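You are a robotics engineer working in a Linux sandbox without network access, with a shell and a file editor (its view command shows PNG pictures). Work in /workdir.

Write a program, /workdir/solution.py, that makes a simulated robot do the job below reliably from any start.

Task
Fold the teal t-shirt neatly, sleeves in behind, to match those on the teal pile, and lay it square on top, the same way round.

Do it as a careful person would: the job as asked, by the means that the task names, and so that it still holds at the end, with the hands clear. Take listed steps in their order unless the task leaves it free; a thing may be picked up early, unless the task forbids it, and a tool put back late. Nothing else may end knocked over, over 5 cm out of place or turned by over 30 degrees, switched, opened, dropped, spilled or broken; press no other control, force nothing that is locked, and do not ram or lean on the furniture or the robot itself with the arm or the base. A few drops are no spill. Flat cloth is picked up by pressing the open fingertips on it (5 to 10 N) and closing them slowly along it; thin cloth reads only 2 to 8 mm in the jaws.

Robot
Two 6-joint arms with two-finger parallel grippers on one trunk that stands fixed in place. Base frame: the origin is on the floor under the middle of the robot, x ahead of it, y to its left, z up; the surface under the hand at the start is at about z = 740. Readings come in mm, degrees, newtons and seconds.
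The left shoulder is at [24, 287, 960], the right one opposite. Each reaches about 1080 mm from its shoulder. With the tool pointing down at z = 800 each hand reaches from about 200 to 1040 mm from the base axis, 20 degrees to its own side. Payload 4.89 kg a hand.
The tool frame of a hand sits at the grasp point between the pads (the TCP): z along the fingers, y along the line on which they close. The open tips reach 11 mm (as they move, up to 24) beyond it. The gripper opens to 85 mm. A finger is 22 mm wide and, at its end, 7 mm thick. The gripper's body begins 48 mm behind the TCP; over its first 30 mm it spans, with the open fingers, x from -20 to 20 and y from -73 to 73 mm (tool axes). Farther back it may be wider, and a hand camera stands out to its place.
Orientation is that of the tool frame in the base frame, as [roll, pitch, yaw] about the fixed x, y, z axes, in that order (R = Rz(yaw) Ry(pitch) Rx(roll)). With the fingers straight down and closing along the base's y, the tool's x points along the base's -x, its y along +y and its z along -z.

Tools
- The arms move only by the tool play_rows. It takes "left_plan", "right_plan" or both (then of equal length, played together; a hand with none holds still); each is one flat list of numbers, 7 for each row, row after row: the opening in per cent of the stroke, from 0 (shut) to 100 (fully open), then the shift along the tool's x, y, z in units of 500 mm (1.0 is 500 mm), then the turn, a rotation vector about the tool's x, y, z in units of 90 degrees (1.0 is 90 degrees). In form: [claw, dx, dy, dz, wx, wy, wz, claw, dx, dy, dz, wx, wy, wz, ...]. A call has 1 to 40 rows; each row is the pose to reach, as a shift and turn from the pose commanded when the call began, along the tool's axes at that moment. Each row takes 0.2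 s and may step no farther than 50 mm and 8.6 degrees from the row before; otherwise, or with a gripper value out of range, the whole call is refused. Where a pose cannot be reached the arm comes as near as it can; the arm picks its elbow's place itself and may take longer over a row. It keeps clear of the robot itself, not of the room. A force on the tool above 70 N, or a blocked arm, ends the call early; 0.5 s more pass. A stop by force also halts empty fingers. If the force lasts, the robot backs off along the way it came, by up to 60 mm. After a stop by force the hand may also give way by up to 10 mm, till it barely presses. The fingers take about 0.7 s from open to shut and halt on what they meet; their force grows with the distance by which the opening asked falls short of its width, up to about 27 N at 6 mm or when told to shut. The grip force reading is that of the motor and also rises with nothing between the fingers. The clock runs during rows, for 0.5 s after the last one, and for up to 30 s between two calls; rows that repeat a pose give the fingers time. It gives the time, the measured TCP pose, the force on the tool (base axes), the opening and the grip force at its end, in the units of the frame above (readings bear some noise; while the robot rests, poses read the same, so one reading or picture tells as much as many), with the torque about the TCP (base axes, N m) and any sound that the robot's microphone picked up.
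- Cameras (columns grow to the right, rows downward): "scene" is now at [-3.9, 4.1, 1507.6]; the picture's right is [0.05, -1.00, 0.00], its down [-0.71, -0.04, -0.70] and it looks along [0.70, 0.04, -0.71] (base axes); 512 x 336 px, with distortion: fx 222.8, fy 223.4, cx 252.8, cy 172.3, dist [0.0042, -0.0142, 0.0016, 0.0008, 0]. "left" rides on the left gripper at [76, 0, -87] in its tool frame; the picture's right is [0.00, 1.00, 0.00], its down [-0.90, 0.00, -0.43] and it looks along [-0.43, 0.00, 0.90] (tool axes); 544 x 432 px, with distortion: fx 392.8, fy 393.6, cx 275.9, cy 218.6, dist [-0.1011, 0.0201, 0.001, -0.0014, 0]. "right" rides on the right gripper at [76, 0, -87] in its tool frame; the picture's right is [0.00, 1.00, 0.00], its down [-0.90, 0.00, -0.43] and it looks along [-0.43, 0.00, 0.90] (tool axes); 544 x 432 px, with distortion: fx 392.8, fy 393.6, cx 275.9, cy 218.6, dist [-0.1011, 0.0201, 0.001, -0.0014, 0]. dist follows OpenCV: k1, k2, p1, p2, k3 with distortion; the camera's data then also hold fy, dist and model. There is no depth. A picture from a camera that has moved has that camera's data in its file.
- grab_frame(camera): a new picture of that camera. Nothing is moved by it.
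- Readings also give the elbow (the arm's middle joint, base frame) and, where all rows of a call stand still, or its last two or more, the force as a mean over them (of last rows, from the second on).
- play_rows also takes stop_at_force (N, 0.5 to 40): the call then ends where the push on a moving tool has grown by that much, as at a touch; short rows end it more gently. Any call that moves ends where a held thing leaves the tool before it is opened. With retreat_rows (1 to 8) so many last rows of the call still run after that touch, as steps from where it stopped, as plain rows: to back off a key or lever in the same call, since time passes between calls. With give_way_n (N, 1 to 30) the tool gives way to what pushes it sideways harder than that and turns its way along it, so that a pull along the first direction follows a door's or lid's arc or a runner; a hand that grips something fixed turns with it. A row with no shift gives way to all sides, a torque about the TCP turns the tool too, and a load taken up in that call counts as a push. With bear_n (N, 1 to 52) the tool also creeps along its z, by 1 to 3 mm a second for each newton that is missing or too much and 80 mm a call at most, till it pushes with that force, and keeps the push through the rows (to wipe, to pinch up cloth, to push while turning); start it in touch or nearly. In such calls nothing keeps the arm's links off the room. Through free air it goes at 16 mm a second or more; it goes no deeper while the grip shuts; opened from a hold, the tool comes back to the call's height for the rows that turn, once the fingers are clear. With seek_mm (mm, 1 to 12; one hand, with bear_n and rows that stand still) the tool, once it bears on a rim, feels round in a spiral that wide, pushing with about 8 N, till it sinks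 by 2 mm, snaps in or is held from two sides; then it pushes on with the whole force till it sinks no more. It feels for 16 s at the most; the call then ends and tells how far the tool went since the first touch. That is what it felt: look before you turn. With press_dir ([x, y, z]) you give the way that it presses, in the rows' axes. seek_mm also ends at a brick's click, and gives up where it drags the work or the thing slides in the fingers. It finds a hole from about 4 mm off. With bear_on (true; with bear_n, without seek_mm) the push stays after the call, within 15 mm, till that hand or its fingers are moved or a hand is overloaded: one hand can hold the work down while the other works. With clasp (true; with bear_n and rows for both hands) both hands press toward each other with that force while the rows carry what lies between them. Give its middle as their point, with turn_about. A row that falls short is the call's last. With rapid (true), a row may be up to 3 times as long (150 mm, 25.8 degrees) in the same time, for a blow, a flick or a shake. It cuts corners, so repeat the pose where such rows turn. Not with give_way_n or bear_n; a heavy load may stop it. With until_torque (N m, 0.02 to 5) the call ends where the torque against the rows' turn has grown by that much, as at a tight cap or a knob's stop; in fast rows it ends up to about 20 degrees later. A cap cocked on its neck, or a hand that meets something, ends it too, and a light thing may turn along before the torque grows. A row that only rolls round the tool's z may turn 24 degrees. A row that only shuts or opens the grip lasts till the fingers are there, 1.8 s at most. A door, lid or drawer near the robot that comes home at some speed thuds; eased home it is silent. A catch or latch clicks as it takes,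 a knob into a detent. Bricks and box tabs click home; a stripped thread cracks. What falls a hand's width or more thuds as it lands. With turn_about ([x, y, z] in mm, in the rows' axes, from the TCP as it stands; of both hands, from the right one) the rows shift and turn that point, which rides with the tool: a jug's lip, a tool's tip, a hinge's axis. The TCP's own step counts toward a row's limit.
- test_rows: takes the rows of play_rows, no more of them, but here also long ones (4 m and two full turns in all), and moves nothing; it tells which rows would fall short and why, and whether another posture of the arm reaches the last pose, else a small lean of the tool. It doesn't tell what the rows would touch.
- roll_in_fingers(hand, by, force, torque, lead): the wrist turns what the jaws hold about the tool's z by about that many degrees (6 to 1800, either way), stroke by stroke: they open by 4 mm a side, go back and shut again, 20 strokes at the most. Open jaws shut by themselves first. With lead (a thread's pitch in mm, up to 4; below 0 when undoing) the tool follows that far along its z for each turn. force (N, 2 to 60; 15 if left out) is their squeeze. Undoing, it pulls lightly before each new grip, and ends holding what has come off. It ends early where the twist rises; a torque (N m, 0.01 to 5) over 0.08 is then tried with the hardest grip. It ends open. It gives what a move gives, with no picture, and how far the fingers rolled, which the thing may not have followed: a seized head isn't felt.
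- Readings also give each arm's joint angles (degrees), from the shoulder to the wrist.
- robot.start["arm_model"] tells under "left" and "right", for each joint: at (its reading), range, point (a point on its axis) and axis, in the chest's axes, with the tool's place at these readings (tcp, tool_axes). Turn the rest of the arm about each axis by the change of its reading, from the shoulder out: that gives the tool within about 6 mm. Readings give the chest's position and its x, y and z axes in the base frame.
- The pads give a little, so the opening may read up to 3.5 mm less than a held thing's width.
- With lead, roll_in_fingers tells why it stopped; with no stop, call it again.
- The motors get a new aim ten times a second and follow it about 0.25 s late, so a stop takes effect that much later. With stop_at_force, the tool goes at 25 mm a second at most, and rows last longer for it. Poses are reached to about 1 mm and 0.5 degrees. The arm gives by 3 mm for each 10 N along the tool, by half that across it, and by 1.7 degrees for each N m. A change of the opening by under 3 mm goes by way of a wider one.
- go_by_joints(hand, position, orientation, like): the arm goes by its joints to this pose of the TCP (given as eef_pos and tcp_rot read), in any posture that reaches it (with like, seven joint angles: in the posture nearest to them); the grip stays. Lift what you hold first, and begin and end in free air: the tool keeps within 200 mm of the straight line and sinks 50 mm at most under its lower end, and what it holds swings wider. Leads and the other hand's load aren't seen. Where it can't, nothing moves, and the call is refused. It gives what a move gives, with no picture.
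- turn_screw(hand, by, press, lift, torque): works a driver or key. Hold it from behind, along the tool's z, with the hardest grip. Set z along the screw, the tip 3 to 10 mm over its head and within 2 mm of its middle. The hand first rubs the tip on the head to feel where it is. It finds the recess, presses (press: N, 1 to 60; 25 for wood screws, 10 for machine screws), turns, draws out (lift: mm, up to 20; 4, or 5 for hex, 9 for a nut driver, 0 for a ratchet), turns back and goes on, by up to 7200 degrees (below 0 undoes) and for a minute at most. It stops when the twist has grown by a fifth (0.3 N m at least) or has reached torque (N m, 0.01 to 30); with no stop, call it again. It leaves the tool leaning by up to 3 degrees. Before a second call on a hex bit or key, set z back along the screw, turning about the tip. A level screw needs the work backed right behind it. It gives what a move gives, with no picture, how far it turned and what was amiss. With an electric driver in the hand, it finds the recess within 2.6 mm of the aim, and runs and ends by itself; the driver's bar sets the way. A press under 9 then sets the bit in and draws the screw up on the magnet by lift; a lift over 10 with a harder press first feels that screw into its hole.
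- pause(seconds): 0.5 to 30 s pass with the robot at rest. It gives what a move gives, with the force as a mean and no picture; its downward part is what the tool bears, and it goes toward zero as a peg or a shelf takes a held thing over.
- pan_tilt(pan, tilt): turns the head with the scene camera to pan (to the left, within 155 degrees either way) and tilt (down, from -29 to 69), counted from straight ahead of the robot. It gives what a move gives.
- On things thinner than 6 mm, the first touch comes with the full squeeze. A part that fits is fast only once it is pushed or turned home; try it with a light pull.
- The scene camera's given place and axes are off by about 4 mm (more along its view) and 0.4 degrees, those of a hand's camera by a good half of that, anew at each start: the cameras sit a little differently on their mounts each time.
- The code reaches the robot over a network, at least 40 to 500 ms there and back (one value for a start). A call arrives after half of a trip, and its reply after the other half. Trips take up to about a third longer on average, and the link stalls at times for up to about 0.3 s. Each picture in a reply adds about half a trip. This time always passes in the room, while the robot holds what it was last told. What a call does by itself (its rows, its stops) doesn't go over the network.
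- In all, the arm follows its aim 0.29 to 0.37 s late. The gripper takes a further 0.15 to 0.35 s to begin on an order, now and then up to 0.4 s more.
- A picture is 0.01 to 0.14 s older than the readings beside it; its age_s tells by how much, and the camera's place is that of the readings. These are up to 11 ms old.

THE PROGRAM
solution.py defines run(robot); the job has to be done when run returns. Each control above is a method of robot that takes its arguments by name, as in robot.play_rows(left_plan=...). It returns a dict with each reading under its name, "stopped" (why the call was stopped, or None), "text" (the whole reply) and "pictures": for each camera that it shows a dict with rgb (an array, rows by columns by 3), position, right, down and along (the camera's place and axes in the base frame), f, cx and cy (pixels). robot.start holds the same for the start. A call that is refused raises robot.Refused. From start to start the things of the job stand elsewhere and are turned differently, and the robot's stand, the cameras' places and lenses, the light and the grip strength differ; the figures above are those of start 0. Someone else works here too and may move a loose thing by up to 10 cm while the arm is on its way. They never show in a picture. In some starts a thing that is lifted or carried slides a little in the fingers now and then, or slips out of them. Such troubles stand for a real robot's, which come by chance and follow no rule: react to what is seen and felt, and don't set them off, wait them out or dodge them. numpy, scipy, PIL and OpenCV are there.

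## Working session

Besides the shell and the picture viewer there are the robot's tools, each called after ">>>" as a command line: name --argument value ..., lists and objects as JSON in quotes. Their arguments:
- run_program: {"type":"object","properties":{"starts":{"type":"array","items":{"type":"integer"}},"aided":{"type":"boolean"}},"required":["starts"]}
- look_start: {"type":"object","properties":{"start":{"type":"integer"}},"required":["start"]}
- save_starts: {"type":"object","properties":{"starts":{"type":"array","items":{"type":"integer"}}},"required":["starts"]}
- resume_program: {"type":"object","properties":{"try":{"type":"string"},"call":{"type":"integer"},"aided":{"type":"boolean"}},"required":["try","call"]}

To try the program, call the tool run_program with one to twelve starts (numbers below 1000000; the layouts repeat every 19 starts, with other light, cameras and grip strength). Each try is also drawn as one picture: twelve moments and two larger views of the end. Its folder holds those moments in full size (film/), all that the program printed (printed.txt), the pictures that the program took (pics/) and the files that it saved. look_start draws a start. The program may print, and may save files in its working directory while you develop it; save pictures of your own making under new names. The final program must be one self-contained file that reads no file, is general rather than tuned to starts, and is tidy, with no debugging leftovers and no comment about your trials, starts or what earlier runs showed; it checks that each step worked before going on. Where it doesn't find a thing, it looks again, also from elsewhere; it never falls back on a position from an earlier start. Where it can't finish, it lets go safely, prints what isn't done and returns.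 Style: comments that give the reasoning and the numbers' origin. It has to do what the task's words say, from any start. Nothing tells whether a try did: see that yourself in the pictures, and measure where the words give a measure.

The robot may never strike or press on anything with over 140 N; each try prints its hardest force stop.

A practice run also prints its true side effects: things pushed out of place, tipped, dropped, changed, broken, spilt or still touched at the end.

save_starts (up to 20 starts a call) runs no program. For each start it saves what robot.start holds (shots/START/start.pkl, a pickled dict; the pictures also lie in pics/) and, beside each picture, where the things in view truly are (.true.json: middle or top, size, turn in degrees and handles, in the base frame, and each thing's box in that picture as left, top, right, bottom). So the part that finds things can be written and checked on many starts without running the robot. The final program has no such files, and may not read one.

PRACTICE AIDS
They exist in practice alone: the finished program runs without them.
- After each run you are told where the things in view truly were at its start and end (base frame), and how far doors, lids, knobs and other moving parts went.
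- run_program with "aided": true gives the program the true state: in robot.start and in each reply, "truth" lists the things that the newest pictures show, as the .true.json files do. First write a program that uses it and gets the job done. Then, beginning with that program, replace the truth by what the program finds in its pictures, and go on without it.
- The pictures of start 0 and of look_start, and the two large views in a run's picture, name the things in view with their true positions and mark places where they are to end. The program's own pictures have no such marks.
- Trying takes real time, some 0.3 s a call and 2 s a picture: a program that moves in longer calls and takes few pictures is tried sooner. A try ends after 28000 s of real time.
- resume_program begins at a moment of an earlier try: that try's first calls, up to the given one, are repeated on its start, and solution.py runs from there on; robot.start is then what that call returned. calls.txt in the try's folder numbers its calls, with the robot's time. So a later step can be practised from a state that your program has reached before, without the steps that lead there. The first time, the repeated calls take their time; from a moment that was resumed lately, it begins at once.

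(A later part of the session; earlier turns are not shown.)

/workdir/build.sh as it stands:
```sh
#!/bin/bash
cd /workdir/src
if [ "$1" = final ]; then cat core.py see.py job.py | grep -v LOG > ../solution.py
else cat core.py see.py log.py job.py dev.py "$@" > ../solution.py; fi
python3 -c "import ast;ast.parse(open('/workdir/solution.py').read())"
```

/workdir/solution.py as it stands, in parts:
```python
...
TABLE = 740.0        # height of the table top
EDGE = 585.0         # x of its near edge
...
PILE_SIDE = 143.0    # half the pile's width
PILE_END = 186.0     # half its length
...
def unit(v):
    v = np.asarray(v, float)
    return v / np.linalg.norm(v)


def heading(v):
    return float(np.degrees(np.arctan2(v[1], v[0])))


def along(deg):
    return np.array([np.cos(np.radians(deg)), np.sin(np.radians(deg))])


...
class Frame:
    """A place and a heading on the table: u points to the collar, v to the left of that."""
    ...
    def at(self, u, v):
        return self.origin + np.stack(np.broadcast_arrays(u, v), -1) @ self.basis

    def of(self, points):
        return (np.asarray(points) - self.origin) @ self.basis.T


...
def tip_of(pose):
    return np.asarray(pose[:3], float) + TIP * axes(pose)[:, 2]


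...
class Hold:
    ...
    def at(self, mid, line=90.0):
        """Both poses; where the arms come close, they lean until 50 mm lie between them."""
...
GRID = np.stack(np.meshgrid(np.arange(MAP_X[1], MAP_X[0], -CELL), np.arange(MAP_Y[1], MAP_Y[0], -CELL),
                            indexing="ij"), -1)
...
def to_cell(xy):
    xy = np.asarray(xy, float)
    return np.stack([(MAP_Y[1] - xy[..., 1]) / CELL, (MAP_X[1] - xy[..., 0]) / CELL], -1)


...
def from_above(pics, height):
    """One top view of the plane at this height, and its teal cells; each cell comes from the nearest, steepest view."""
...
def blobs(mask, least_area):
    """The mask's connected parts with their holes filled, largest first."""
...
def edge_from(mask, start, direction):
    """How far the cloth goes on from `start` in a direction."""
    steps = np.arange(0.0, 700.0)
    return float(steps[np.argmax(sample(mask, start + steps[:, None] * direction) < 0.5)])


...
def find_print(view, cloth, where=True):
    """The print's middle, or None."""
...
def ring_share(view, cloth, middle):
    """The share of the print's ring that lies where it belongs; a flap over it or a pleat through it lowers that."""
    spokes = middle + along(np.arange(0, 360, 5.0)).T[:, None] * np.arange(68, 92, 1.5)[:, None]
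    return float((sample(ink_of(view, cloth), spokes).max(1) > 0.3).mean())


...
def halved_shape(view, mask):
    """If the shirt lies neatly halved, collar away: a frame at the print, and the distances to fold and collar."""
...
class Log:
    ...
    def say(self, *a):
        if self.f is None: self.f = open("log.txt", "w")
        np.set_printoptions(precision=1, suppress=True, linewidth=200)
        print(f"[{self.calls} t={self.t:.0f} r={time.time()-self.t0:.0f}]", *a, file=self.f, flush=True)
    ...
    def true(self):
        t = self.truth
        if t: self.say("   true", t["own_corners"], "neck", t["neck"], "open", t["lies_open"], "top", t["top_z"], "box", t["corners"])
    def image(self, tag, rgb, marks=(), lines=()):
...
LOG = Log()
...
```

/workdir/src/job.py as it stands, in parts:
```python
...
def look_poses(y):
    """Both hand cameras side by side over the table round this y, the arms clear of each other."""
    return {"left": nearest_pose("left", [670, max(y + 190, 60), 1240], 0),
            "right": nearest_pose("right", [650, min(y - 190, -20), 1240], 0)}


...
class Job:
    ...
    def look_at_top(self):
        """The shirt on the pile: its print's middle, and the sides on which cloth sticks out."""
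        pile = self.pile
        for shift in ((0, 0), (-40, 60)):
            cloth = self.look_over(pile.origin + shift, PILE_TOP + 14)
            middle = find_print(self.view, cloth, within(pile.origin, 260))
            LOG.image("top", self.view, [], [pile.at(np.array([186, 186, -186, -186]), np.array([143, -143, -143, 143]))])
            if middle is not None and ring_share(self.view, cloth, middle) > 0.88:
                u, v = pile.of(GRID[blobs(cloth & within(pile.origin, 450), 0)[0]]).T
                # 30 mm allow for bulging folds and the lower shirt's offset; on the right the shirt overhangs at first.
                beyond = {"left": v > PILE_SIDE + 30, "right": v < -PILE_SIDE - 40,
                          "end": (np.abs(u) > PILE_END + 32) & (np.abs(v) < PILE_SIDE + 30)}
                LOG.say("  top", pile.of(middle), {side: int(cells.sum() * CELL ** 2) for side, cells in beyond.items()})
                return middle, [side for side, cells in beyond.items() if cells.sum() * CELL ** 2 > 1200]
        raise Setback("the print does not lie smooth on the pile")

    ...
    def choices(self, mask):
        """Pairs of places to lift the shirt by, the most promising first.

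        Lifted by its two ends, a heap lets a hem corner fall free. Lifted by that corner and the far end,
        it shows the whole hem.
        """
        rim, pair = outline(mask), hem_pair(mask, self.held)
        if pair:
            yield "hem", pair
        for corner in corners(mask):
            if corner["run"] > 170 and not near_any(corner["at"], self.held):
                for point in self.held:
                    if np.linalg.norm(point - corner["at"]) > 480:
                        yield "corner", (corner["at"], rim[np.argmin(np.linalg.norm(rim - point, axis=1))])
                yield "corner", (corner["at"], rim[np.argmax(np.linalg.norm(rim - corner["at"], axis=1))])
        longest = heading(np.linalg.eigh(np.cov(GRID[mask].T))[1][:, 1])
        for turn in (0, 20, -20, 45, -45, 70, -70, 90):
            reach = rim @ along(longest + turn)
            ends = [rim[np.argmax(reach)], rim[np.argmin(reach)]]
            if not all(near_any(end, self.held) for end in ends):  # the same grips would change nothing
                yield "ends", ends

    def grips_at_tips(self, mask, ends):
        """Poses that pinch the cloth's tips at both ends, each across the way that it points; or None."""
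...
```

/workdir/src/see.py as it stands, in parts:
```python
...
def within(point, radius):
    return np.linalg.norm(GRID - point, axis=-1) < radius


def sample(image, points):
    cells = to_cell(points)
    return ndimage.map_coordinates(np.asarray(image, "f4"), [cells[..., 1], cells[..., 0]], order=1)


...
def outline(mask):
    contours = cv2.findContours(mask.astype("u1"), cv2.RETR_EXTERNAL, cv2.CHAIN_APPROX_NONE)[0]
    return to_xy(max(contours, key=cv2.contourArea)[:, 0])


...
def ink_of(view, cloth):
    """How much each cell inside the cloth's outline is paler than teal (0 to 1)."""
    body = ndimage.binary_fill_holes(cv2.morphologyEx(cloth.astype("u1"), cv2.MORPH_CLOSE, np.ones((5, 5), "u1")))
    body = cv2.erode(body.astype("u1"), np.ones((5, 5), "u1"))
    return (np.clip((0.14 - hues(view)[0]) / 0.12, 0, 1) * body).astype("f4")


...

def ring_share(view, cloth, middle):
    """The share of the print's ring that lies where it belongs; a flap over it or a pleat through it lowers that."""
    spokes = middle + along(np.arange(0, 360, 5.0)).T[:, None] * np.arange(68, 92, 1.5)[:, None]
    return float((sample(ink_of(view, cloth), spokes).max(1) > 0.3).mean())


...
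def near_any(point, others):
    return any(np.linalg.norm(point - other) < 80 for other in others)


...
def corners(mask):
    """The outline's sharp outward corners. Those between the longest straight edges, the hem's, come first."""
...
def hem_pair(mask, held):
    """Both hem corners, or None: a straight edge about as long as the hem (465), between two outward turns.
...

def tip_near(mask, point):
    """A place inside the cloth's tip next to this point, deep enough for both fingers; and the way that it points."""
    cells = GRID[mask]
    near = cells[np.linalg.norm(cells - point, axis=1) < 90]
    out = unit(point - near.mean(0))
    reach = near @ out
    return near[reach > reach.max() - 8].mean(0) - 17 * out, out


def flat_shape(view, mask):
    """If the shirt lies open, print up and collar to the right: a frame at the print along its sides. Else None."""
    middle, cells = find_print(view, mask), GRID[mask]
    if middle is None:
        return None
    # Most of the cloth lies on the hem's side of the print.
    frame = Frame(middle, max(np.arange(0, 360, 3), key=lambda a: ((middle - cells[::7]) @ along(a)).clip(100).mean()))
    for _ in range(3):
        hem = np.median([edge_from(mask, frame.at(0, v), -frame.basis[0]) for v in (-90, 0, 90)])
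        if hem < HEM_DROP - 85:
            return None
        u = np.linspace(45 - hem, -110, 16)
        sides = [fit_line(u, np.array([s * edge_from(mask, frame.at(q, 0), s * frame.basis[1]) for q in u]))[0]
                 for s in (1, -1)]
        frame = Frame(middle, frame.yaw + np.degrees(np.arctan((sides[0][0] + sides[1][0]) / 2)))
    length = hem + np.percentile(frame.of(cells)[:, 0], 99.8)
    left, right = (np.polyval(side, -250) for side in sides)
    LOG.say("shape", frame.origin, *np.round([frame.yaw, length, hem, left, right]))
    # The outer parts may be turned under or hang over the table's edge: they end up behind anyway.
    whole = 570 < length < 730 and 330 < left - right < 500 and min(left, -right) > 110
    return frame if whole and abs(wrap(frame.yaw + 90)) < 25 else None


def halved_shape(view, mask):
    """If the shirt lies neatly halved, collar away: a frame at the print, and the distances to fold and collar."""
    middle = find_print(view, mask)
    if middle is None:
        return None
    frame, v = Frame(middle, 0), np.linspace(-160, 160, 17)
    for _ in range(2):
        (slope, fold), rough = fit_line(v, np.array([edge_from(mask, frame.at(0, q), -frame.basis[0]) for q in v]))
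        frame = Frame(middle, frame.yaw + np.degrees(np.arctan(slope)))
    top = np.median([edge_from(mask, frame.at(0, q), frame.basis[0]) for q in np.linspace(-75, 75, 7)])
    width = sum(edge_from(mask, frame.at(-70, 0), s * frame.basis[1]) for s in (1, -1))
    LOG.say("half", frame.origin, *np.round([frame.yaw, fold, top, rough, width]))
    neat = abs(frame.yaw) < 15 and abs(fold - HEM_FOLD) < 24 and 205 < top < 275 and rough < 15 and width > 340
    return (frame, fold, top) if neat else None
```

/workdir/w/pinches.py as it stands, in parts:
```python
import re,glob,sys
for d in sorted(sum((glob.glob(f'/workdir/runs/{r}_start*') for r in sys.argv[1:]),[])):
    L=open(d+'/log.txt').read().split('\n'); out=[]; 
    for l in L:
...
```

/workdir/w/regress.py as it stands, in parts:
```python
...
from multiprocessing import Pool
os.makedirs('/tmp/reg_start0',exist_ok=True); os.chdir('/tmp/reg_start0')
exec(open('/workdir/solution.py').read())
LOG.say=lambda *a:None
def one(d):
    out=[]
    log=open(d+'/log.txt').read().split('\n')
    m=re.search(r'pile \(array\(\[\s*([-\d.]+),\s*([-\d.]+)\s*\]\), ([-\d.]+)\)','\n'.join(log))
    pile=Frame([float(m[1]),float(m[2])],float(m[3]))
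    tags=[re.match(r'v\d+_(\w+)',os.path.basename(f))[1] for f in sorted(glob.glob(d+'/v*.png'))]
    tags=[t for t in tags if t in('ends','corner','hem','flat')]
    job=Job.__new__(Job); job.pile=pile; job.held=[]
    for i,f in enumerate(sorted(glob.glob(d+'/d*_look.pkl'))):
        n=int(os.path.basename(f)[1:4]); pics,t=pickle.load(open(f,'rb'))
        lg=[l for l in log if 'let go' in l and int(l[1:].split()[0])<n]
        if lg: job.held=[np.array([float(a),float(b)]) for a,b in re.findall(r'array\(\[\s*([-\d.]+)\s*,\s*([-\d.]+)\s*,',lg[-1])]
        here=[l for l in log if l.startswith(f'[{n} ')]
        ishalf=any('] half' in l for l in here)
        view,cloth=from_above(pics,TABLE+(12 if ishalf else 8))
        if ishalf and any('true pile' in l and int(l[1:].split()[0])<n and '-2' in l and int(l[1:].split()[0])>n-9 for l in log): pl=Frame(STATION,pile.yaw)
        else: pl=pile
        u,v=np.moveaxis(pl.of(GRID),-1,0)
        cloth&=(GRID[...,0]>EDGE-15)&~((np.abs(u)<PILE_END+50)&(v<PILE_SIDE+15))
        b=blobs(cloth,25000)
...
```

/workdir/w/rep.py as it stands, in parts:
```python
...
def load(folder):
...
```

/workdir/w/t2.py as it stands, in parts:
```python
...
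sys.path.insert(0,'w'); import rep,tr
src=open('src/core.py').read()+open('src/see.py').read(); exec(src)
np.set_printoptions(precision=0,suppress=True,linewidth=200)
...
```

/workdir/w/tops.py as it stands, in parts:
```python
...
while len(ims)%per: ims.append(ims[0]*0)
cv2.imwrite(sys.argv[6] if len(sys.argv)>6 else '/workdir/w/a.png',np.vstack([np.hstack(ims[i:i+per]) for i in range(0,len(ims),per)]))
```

View /workdir/runs/014_start56/film.png

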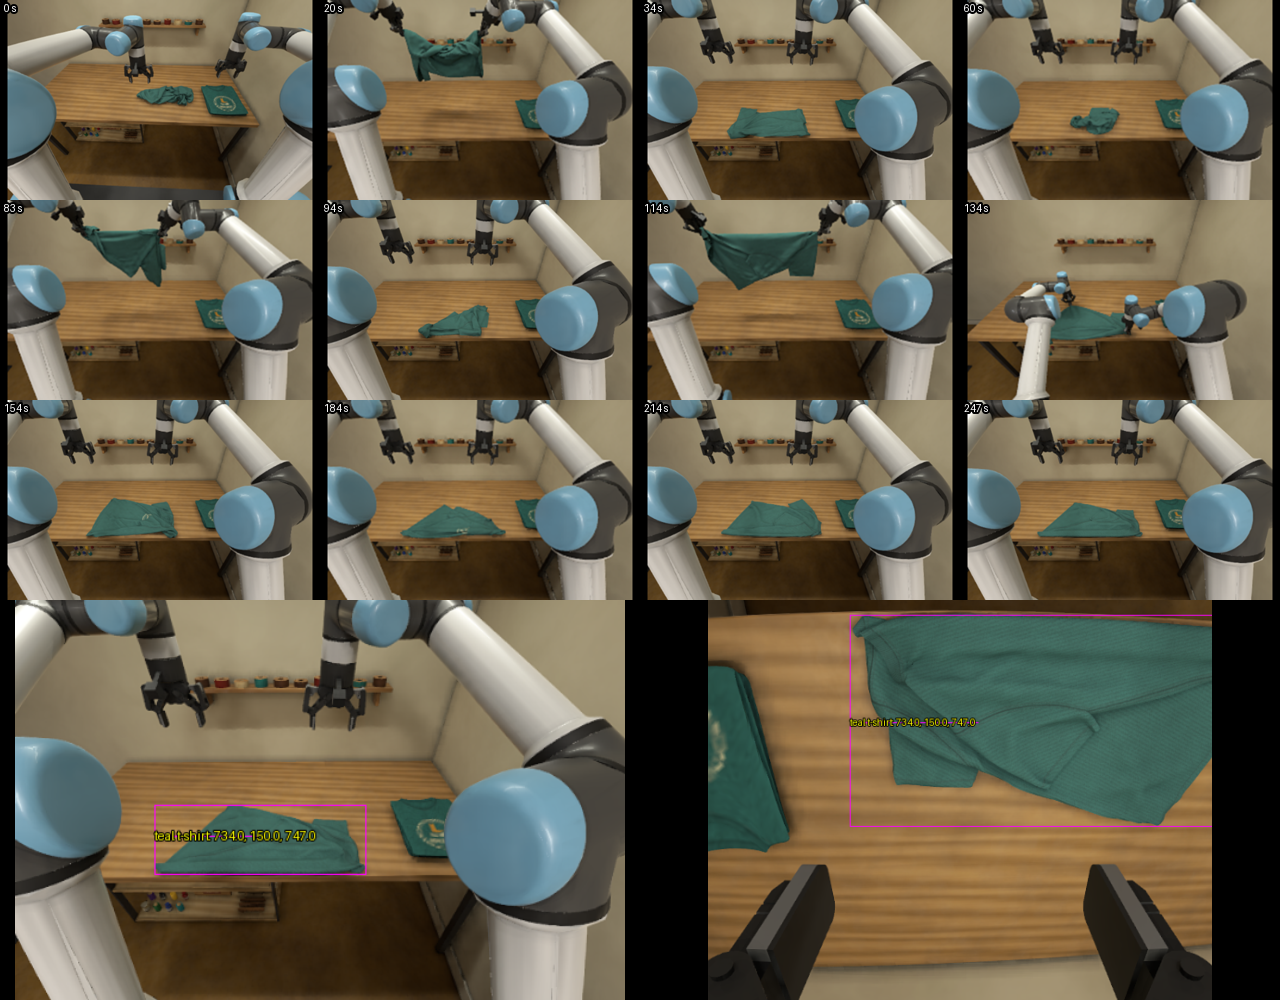

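```bash
cd /workdir; cat > w/halfstats.py <<'EOF'
import sys,os,re,glob,pickle,numpy as np
os.makedirs('/tmp/reg_start0',exist_ok=True); os.chdir('/tmp/reg_start0')
exec(open('/workdir/solution.py').read())
LOG.say=lambda *a:None
ims=[]
for d in sorted(glob.glob('/workdir/runs/01[34]_start*')):
    log=open(d+'/log.txt').read().split('\n')
    hs=[int(l[1:].split()[0]) for l in log if '] half' in l]
    if not hs: continue
    pics,t=pickle.load(open(f'{d}/d{hs[0]:03d}_look.pkl','rb'))
    view,cloth=from_above(pics,TABLE+12); cloth&=(GRID[...,0]>570)&(GRID[...,1]>-250); mask=blobs(cloth,25000)[0]
    mid=find_print(view,mask); s=halved_shape(view,mask); fr=s[0] if s else Frame(mid,0)
    prof=[int(edge_from(mask,fr.at(0,q),fr.basis[0])) for q in (200,170,134,110,85,40,0,-40,-85,-110,-134,-170,-200)]
    tr=[fr.of(np.array(c[:2])).round().astype(int).tolist() for c in t['own_corners']+[t['neck']]] if t else ''
    print(d[-7:],'ring',round(ring_share(view,mask,mid),2),prof,tr)
    u,v=np.meshgrid(np.arange(300,-160,-2.),np.arange(380,-380,-2.),indexing='ij'); c=to_cell(fr.at(u,v)).astype('f4')
    im=cv2.remap(view,c[...,0],c[...,1],cv2.INTER_CUBIC)[...,::-1]; im=cv2.convertScaleAbs(im,alpha=125/im.mean()); cv2.putText(im,d[-2:],(2,12),0,.5,(255,255,255),1); ims.append(im)
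while len(ims)%4: ims.append(ims[0]*0)
cv2.imwrite('/workdir/w/a.png',np.vstack([np.hstack(ims[i:i+4]) for i in range(0,len(ims),4)]))
EOF
python3 w/halfstats.py
```

```text
start36 ring 1.0 [167, 184, 214, 228, 228, 230, 239, 255, 236, 229, 223, 215, 199] [[151, 104], [140, -220], [121, -196], [120, 176], [238, 25]]
start37 ring 1.0 [202, 218, 211, 215, 226, 232, 235, 256, 243, 238, 232, 225, 211] [[217, 186], [149, -218], [156, -221], [134, 256], [243, 15]]
start39 ring 1.0 [196, 201, 209, 227, 235, 236, 234, 242, 245, 233, 220, 213, 207] [[198, 232], [201, -198], [118, -238], [138, 248], [246, 1]]
start40 ring 1.0 [212, 213, 222, 233, 242, 251, 244, 253, 246, 242, 236, 163, 173] [[214, 219], [188, -138], [180, -207], [119, 276], [252, 1]]
start41 ring 1.0 [170, 185, 200, 210, 223, 215, 218, 225, 223, 211, 200, 193, 173] [[126, 219], [91, -178], [71, -213], [102, 203], [221, 3]]
start43 ring 1.0 [195, 203, 212, 229, 239, 240, 237, 244, 239, 233, 220, 202, 169] [[203, 218], [162, -142], [161, -250], [122, 270], [246, -3]]
start44 ring 1.0 [202, 200, 209, 224, 237, 237, 235, 242, 236, 231, 224, 212, 199] [[182, 224], [188, -179], [135, -206], [120, 265], [245, 9]]
start45 ring 1.0 [195, 198, 216, 225, 238, 241, 242, 255, 239, 232, 221, 216, 194] [[203, 230], [173, -129], [182, -211], [113, 262], [250, 11]]
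start46 ring 1.0 [205, 205, 223, 233, 240, 245, 242, 248, 241, 234, 224, 209, 167] [[209, 231], [183, -154], [170, -218], [96, 285], [251, 0]]
start47 ring 1.0 [208, 208, 211, 225, 230, 240, 232, 236, 244, 241, 234, 214, 193] [[193, 181], [167, -165], [145, -198], [103, 259], [245, -17]]
start48 ring 1.0 [164, 187, 208, 223, 235, 237, 241, 251, 235, 229, 220, 204, 192] 
start49 ring 1.0 [212, 210, 206, 219, 228, 234, 248, 261, 240, 231, 226, 215, 203] 
start50 ring 0.69 [213, 222, 232, 241, 248, 253, 255, 244, 241, 238, 233, 0, 0] 
start51 ring 1.0 [202, 204, 219, 229, 241, 241, 238, 248, 240, 230, 225, 210, 200] 
start52 ring 1.0 [223, 221, 219, 224, 235, 240, 238, 246, 244, 237, 232, 209, 199] 
start53 ring 1.0 [215, 216, 221, 228, 236, 244, 237, 242, 250, 238, 230, 215, 201] 
start54 ring 1.0 [205, 204, 216, 228, 238, 249, 241, 244, 254, 234, 225, 207, 195] 
start55 ring 1.0 [201, 203, 219, 229, 244, 229, 229, 239, 240, 227, 221, 210, 198] 
start57 ring 1.0 [191, 209, 213, 230, 237, 251, 237, 232, 238, 229, 219, 209, 192] 
start59 ring 1.0 [205, 201, 205, 224, 235, 241, 241, 245, 239, 235, 229, 216, 204] 
```

View /workdir/w/a.png

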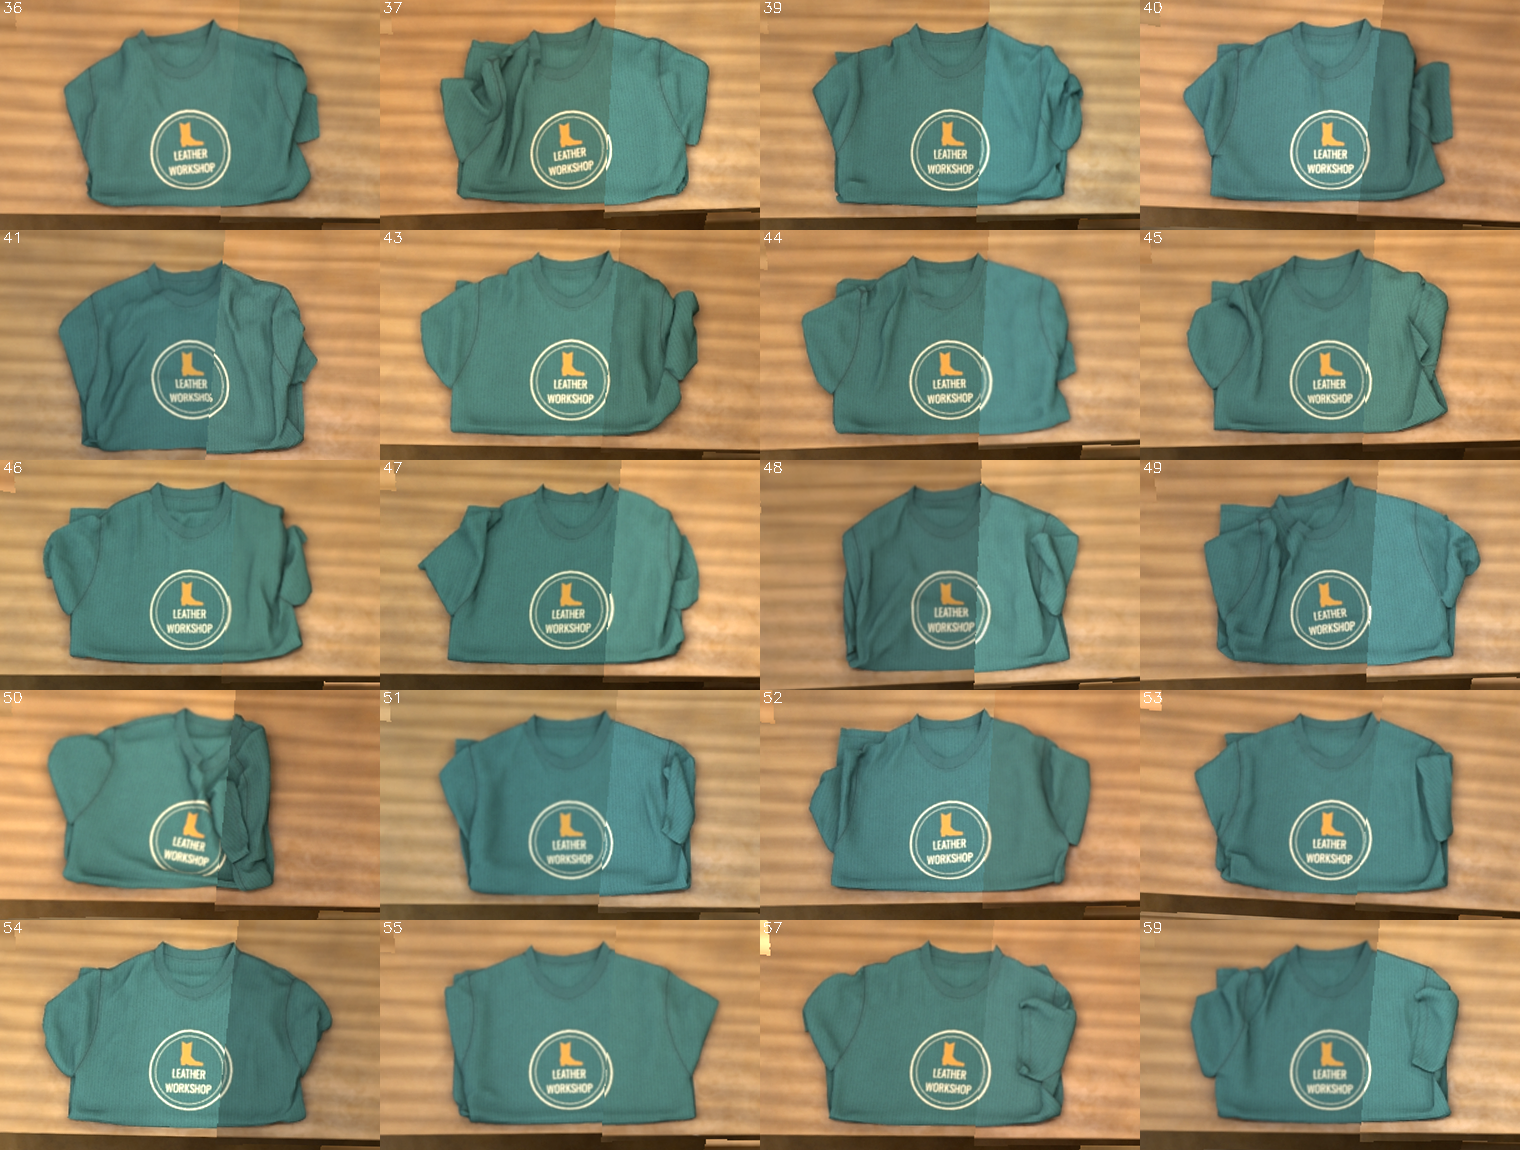

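```bash
cd /workdir; mkdir -p old/v014; cp src/*.py old/v014/; python3 - <<'EOF'
import re
def sub(path, old, new):
    s=open(path).read(); assert s.count(old)==1,(path,old,s.count(old)); open(path,'w').write(s.replace(old,new))
see='src/see.py'; job='src/job.py'
sub(see,'''def tip_near(mask, point):''','''def sides(mask, held):
    """Pairs of a hem corner and the shoulder on its side, between which the shirt hangs flat.

    A side seam is a straight edge of 300 or more; beyond the armpit its line crosses the sleeve and ends at the
    shoulder, about 580 from the corner. The fold between the last grips and the table's edge are no seams.
    """
    for corner in corners(mask):
        for sense, edge in zip((-1, 1), corner["edges"]):
            if edge["length"] < 300 or max(corner["at"][0], edge["end"][0]) < EDGE + 10:
                continue
            way = unit(edge["end"] - corner["at"])
            inside = edge["end"] - 20 * way + 25 * sense * np.array([-way[1], way[0]])
            ends = corner["at"], inside + way * edge_from(mask, inside, way)
            if 490 < np.linalg.norm(ends[1] - ends[0]) < 680 and not all(near_any(end, held) for end in ends):
                yield ends


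def tip_near(mask, point):''')
sub(see,'''def ring_share(view, cloth, middle):
    """The share of the print's ring that lies where it belongs; a flap over it or a pleat through it lowers that."""
    spokes = middle + along(np.arange(0, 360, 5.0)).T[:, None] * np.arange(68, 92, 1.5)[:, None]
    return float((sample(ink_of(view, cloth), spokes).max(1) > 0.3).mean())
''','''def whole_print(view, cloth, where=True):
    """The print's middle if nearly all its ring is in place, else None: a sleeve on it or a pleat breaks the ring."""
    middle = find_print(view, cloth, where)
    if middle is None:
        return None
    spokes = middle + along(np.arange(0, 360, 5.0)).T[:, None] * np.arange(62, 92, 1.5)[:, None]
    LOG.say("  ring", round((sample(ink_of(view, cloth), spokes).max(1) > 0.3).mean(), 2))
    return middle if (sample(ink_of(view, cloth), spokes).max(1) > 0.3).mean() > 0.88 else None
''')
sub(see,'middle, cells = find_print(view, mask), GRID[mask]','middle, cells = whole_print(view, mask), GRID[mask]')
sub(see,'''    middle = find_print(view, mask)
    if middle is None:
        return None
    frame, v =''','''    middle = whole_print(view, mask)
    if middle is None:
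        return None
    frame, v =''')
sub(job,'''            middle = find_print(self.view, cloth, within(pile.origin, 260))''','''            middle = whole_print(self.view, cloth, within(pile.origin, 260))''')
sub(job,'''if middle is not None and ring_share(self.view, cloth, middle) > 0.88:''','''if middle is not None:''')
sub(job,'''        Lifted by its two ends, a heap lets a hem corner fall free. Lifted by that corner and the far end,
        it shows the whole hem.
        """
        rim, pair = outline(mask), hem_pair(mask, self.held)
        if pair:
            yield "hem", pair
''','''        Lifted by its two ends, a heap lets a hem corner fall free. Lifted by that corner and the far end,
        it shows the whole hem. But a hem on the left is beyond the right arm's reach, so there a side comes first.
        """
        rim, pair, seams = outline(mask), hem_pair(mask, self.held), list(sides(mask, self.held))
        if pair:
            yield "hem", pair
        yield from (("side", ends) for ends in seams if ends[0][1] > ends[1][1])
''')
sub(job,'''        longest = heading(''','''        yield from (("side", ends) for ends in seams if ends[0][1] <= ends[1][1])
        longest = heading(''')
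EOF
./build.sh; cat > w/regress2.py <<'EOF'
import sys,os,re,glob,pickle,numpy as np
from multiprocessing import Pool
os.makedirs('/tmp/reg_start0',exist_ok=True); os.chdir('/tmp/reg_start0')
exec(open('/workdir/solution.py').read())
said=[]
LOG.say=lambda *a:said.append(a)
def one(d):
    out=[]
    log=open(d+'/log.txt').read().split('\n')
    m=re.search(r'pile \(array\(\[\s*([-\d.]+),\s*([-\d.]+)\s*\]\), ([-\d.]+)\)','\n'.join(log))
    if not m: return []
    pile=Frame([float(m[1]),float(m[2])],float(m[3]))
    job=Job.__new__(Job); job.pile=pile; job.held=[]
    class A: pose=lambda s,h: look_poses(200)[h]
    job.arms=A()
    for i,f in enumerate(sorted(glob.glob(d+'/d*_look.pkl'))):
        n=int(os.path.basename(f)[1:4]); pics,t=pickle.load(open(f,'rb'))
        if len(pics)<3: continue
        lg=[l for l in log if 'let go' in l and int(l[1:].split()[0])<n]
        if lg: job.held=[np.array([float(a),float(b)]) for a,b in re.findall(r'array\(\[\s*([-\d.]+)\s*,\s*([-\d.]+)\s*,',lg[-1])]
        if sum('] half' in l and int(l[1:].split()[0])<n for l in log)%2: continue
        view,cloth=from_above(pics,TABLE+8)
        u,v=np.moveaxis(pile.of(GRID),-1,0)
        cloth&=(GRID[...,0]>EDGE-15)&~((np.abs(u)<PILE_END+50)&(v<PILE_SIDE+15))
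        b=blobs(cloth,25000)
        if not b: continue
        mask=b[0]; said.clear()
        fr=flat_shape(view,mask); ring=[a[1] for a in said if a[0]=='  ring']
        skipped=[]
        for kind,ends in job.choices(mask):
            poses=job.grips_at_tips(mask,ends)
            if poses: break
            skipped.append(kind)
        im=np.ascontiguousarray(view[...,::-1])
        for p in (poses or {}).values(): cv2.circle(im,tuple(int(q) for q in to_cell(tip_of(p)[:2])),6,(0,0,255),2)
        for p in job.held: cv2.circle(im,tuple(int(q) for q in to_cell(p)),3,(255,0,0),1)
        im=im[70:325,110:530]; im=cv2.convertScaleAbs(im,alpha=125/im[im>0].mean()); im=cv2.resize(im,None,fx=.62,fy=.62,interpolation=cv2.INTER_AREA)
        name=f'{d.split("/")[-1].replace("_start","-")}-{i}'
        cv2.putText(im,f'{name} {"FLAT " if fr else ""}{kind} {skipped or ""}',(2,12),0,.4,(255,255,255),1)
        out.append((name,i,bool(fr),ring,kind,skipped,im))
    return out
with Pool(2) as P: res=P.map(one,sorted(sum((glob.glob(f'/workdir/runs/{r}_start*') for r in sys.argv[1:]),[])))
pickle.dump(res,open('/tmp/reg.pkl','wb'))
for o in res:
    if o: print(o[0][0][:-2],' | '.join(f'{"FLAT" if r[2] else ""}{r[3] or ""} {r[4]}{r[5] or ""}' for r in o))
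EOF
time python3 w/regress2.py 007 009 013 014
```

```text
007-12  ends |  corner |  hem |  ends |  side |  hem |  hem
007-13  ends |  corner |  hem |  hem |  hem |  hem
007-14  ends |  corner |  hem | FLAT[np.float64(1.0)] hem | [np.float64(1.0)] side
007-15  ends |  corner |  hem | FLAT[np.float64(1.0)] hem | [np.float64(1.0)] side | [np.float64(1.0)] ends
007-16  ends |  corner |  hem | FLAT[np.float64(1.0)] hem | [np.float64(1.0)] corner | [np.float64(1.0)] hem
007-17  ends |  corner |  side | [np.float64(0.43)] hem |  hem | [np.float64(0.56)] hem
007-18  ends |  corner |  hem |  hem |  hem |  hem
007-19  ends |  corner |  hem |  hem |  hem |  hem
007-20  ends |  corner |  hem |  hem |  hem |  hem
007-21  ends |  corner |  hem |  hem |  hem |  hem
007-22  ends |  corner |  hem |  hem |  hem |  hem |  hem
007-23  ends |  corner |  hem |  hem |  hem |  hem |  ends
009-24  ends |  corner |  hem | FLAT[np.float64(1.0)] hem | [np.float64(1.0)] ends
009-25  ends |  corner |  hem | FLAT[np.float64(1.0)] corner | [np.float64(1.0)] corner
009-26  ends
009-27  ends |  corner |  hem | FLAT[np.float64(1.0)] ends | [np.float64(1.0)] ends
009-28  ends
009-29  ends |  corner |  hem | FLAT[np.float64(1.0)] hem | [np.float64(1.0)] ends
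009-30  ends |  corner |  hem | FLAT[np.float64(1.0)] side | [np.float64(1.0)] corner
009-31  ends |  corner |  hem | FLAT[np.float64(1.0)] hem | [np.float64(1.0)] corner['corner']
009-32  ends
009-33  ends |  side | [np.float64(0.46)] side | [np.float64(0.24)] side |  hem | FLAT[np.float64(1.0)] hem | [np.float64(1.0)] corner['corner']
009-34  ends |  corner |  hem | FLAT[np.float64(1.0)] corner | [np.float64(0.42)] side['hem'] |  corner['hem']
009-35  ends |  ends |  hem
013-36  ends |  corner |  hem | FLAT[np.float64(1.0)] hem | [np.float64(1.0)] corner | [np.float64(0.72)] ends
013-37  ends |  corner |  hem | FLAT[np.float64(1.0)] side | [np.float64(1.0)] ends
013-38  ends |  corner |  hem | FLAT[np.float64(1.0)] corner
013-39  ends |  corner |  hem | FLAT[np.float64(1.0)] hem | [np.float64(1.0)] ends
013-40  ends |  corner |  hem | FLAT[np.float64(1.0)] ends | [np.float64(1.0)] hem
013-41  ends |  corner |  hem | FLAT[np.float64(1.0)] hem | [np.float64(1.0)] ends
013-42  ends |  corner |  hem | FLAT[np.float64(1.0)] side
013-43  ends |  corner |  hem | FLAT[np.float64(1.0)] side | [np.float64(1.0)] ends | [np.float64(0.35)] ends
013-44  ends |  corner |  hem | FLAT[np.float64(1.0)] side | [np.float64(1.0)] ends
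013-45  ends |  corner |  hem | FLAT[np.float64(1.0)] side | [np.float64(1.0)] corner
013-46  ends |  corner |  hem | FLAT[np.float64(1.0)] ends | [np.float64(1.0)] ends
013-47  ends |  corner |  hem | FLAT[np.float64(1.0)] hem | [np.float64(1.0)] ends
014-48  ends |  corner |  hem | FLAT[np.float64(1.0)] ends | [np.float64(1.0)] corner
014-49  ends |  corner |  hem | FLAT[np.float64(1.0)] ends | [np.float64(1.0)] ends
014-50  ends |  corner |  hem | [np.float64(0.58)] corner | [np.float64(0.69)] corner
014-51  ends |  corner |  hem | FLAT[np.float64(1.0)] hem | [np.float64(1.0)] ends
014-52  ends |  corner |  hem | FLAT[np.float64(1.0)] ends | [np.float64(1.0)] ends
014-53  ends |  corner |  hem | FLAT[np.float64(1.0)] hem | [np.float64(1.0)] ends
014-54  ends |  corner |  hem | FLAT[np.float64(1.0)] side | [np.float64(1.0)] ends
014-55  ends |  corner |  hem | FLAT[np.float64(1.0)] hem | [np.float64(1.0)] corner
014-56  ends |  corner |  ends |  ends |  side['hem'] |  side['hem'] |  ends['hem'] |  side['hem'] |  side['hem']
014-57  ends |  corner |  hem | FLAT[np.float64(1.0)] hem | [np.float64(1.0)] ends
014-58  ends |  corner |  hem |  corner |  side['side'] |  ends['side'] |  ends |  side
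014-59  ends |  corner |  hem | FLAT[np.float64(1.0)] ends | [np.float64(1.0)] ends
real	0m22.520s
user	0m35.341s
sys	0m4.340s
```

```bash
cd /workdir; cat > w/regsheet.py <<'EOF'
import pickle,sys,re,cv2,numpy as np
res=pickle.load(open('/tmp/reg.pkl','rb')); ims=[r[-1] for o in res for r in o if re.fullmatch(sys.argv[1],r[0])]
per=6
while len(ims)%per: ims.append(ims[0]*0)
cv2.imwrite('/workdir/w/a.png',np.vstack([np.hstack(ims[i:i+per]) for i in range(0,len(ims),per)]))
EOF
python3 w/regsheet.py '014-5[68]-[2-9]|014-50-[34]|009-33-[1-4]|009-34-[45]|007-17-[2-5]|007-12-[3-5]|009-35-.|013-(36|43)-[456]|014-5[1-5]-[34]'
```

```text
(no output)
```

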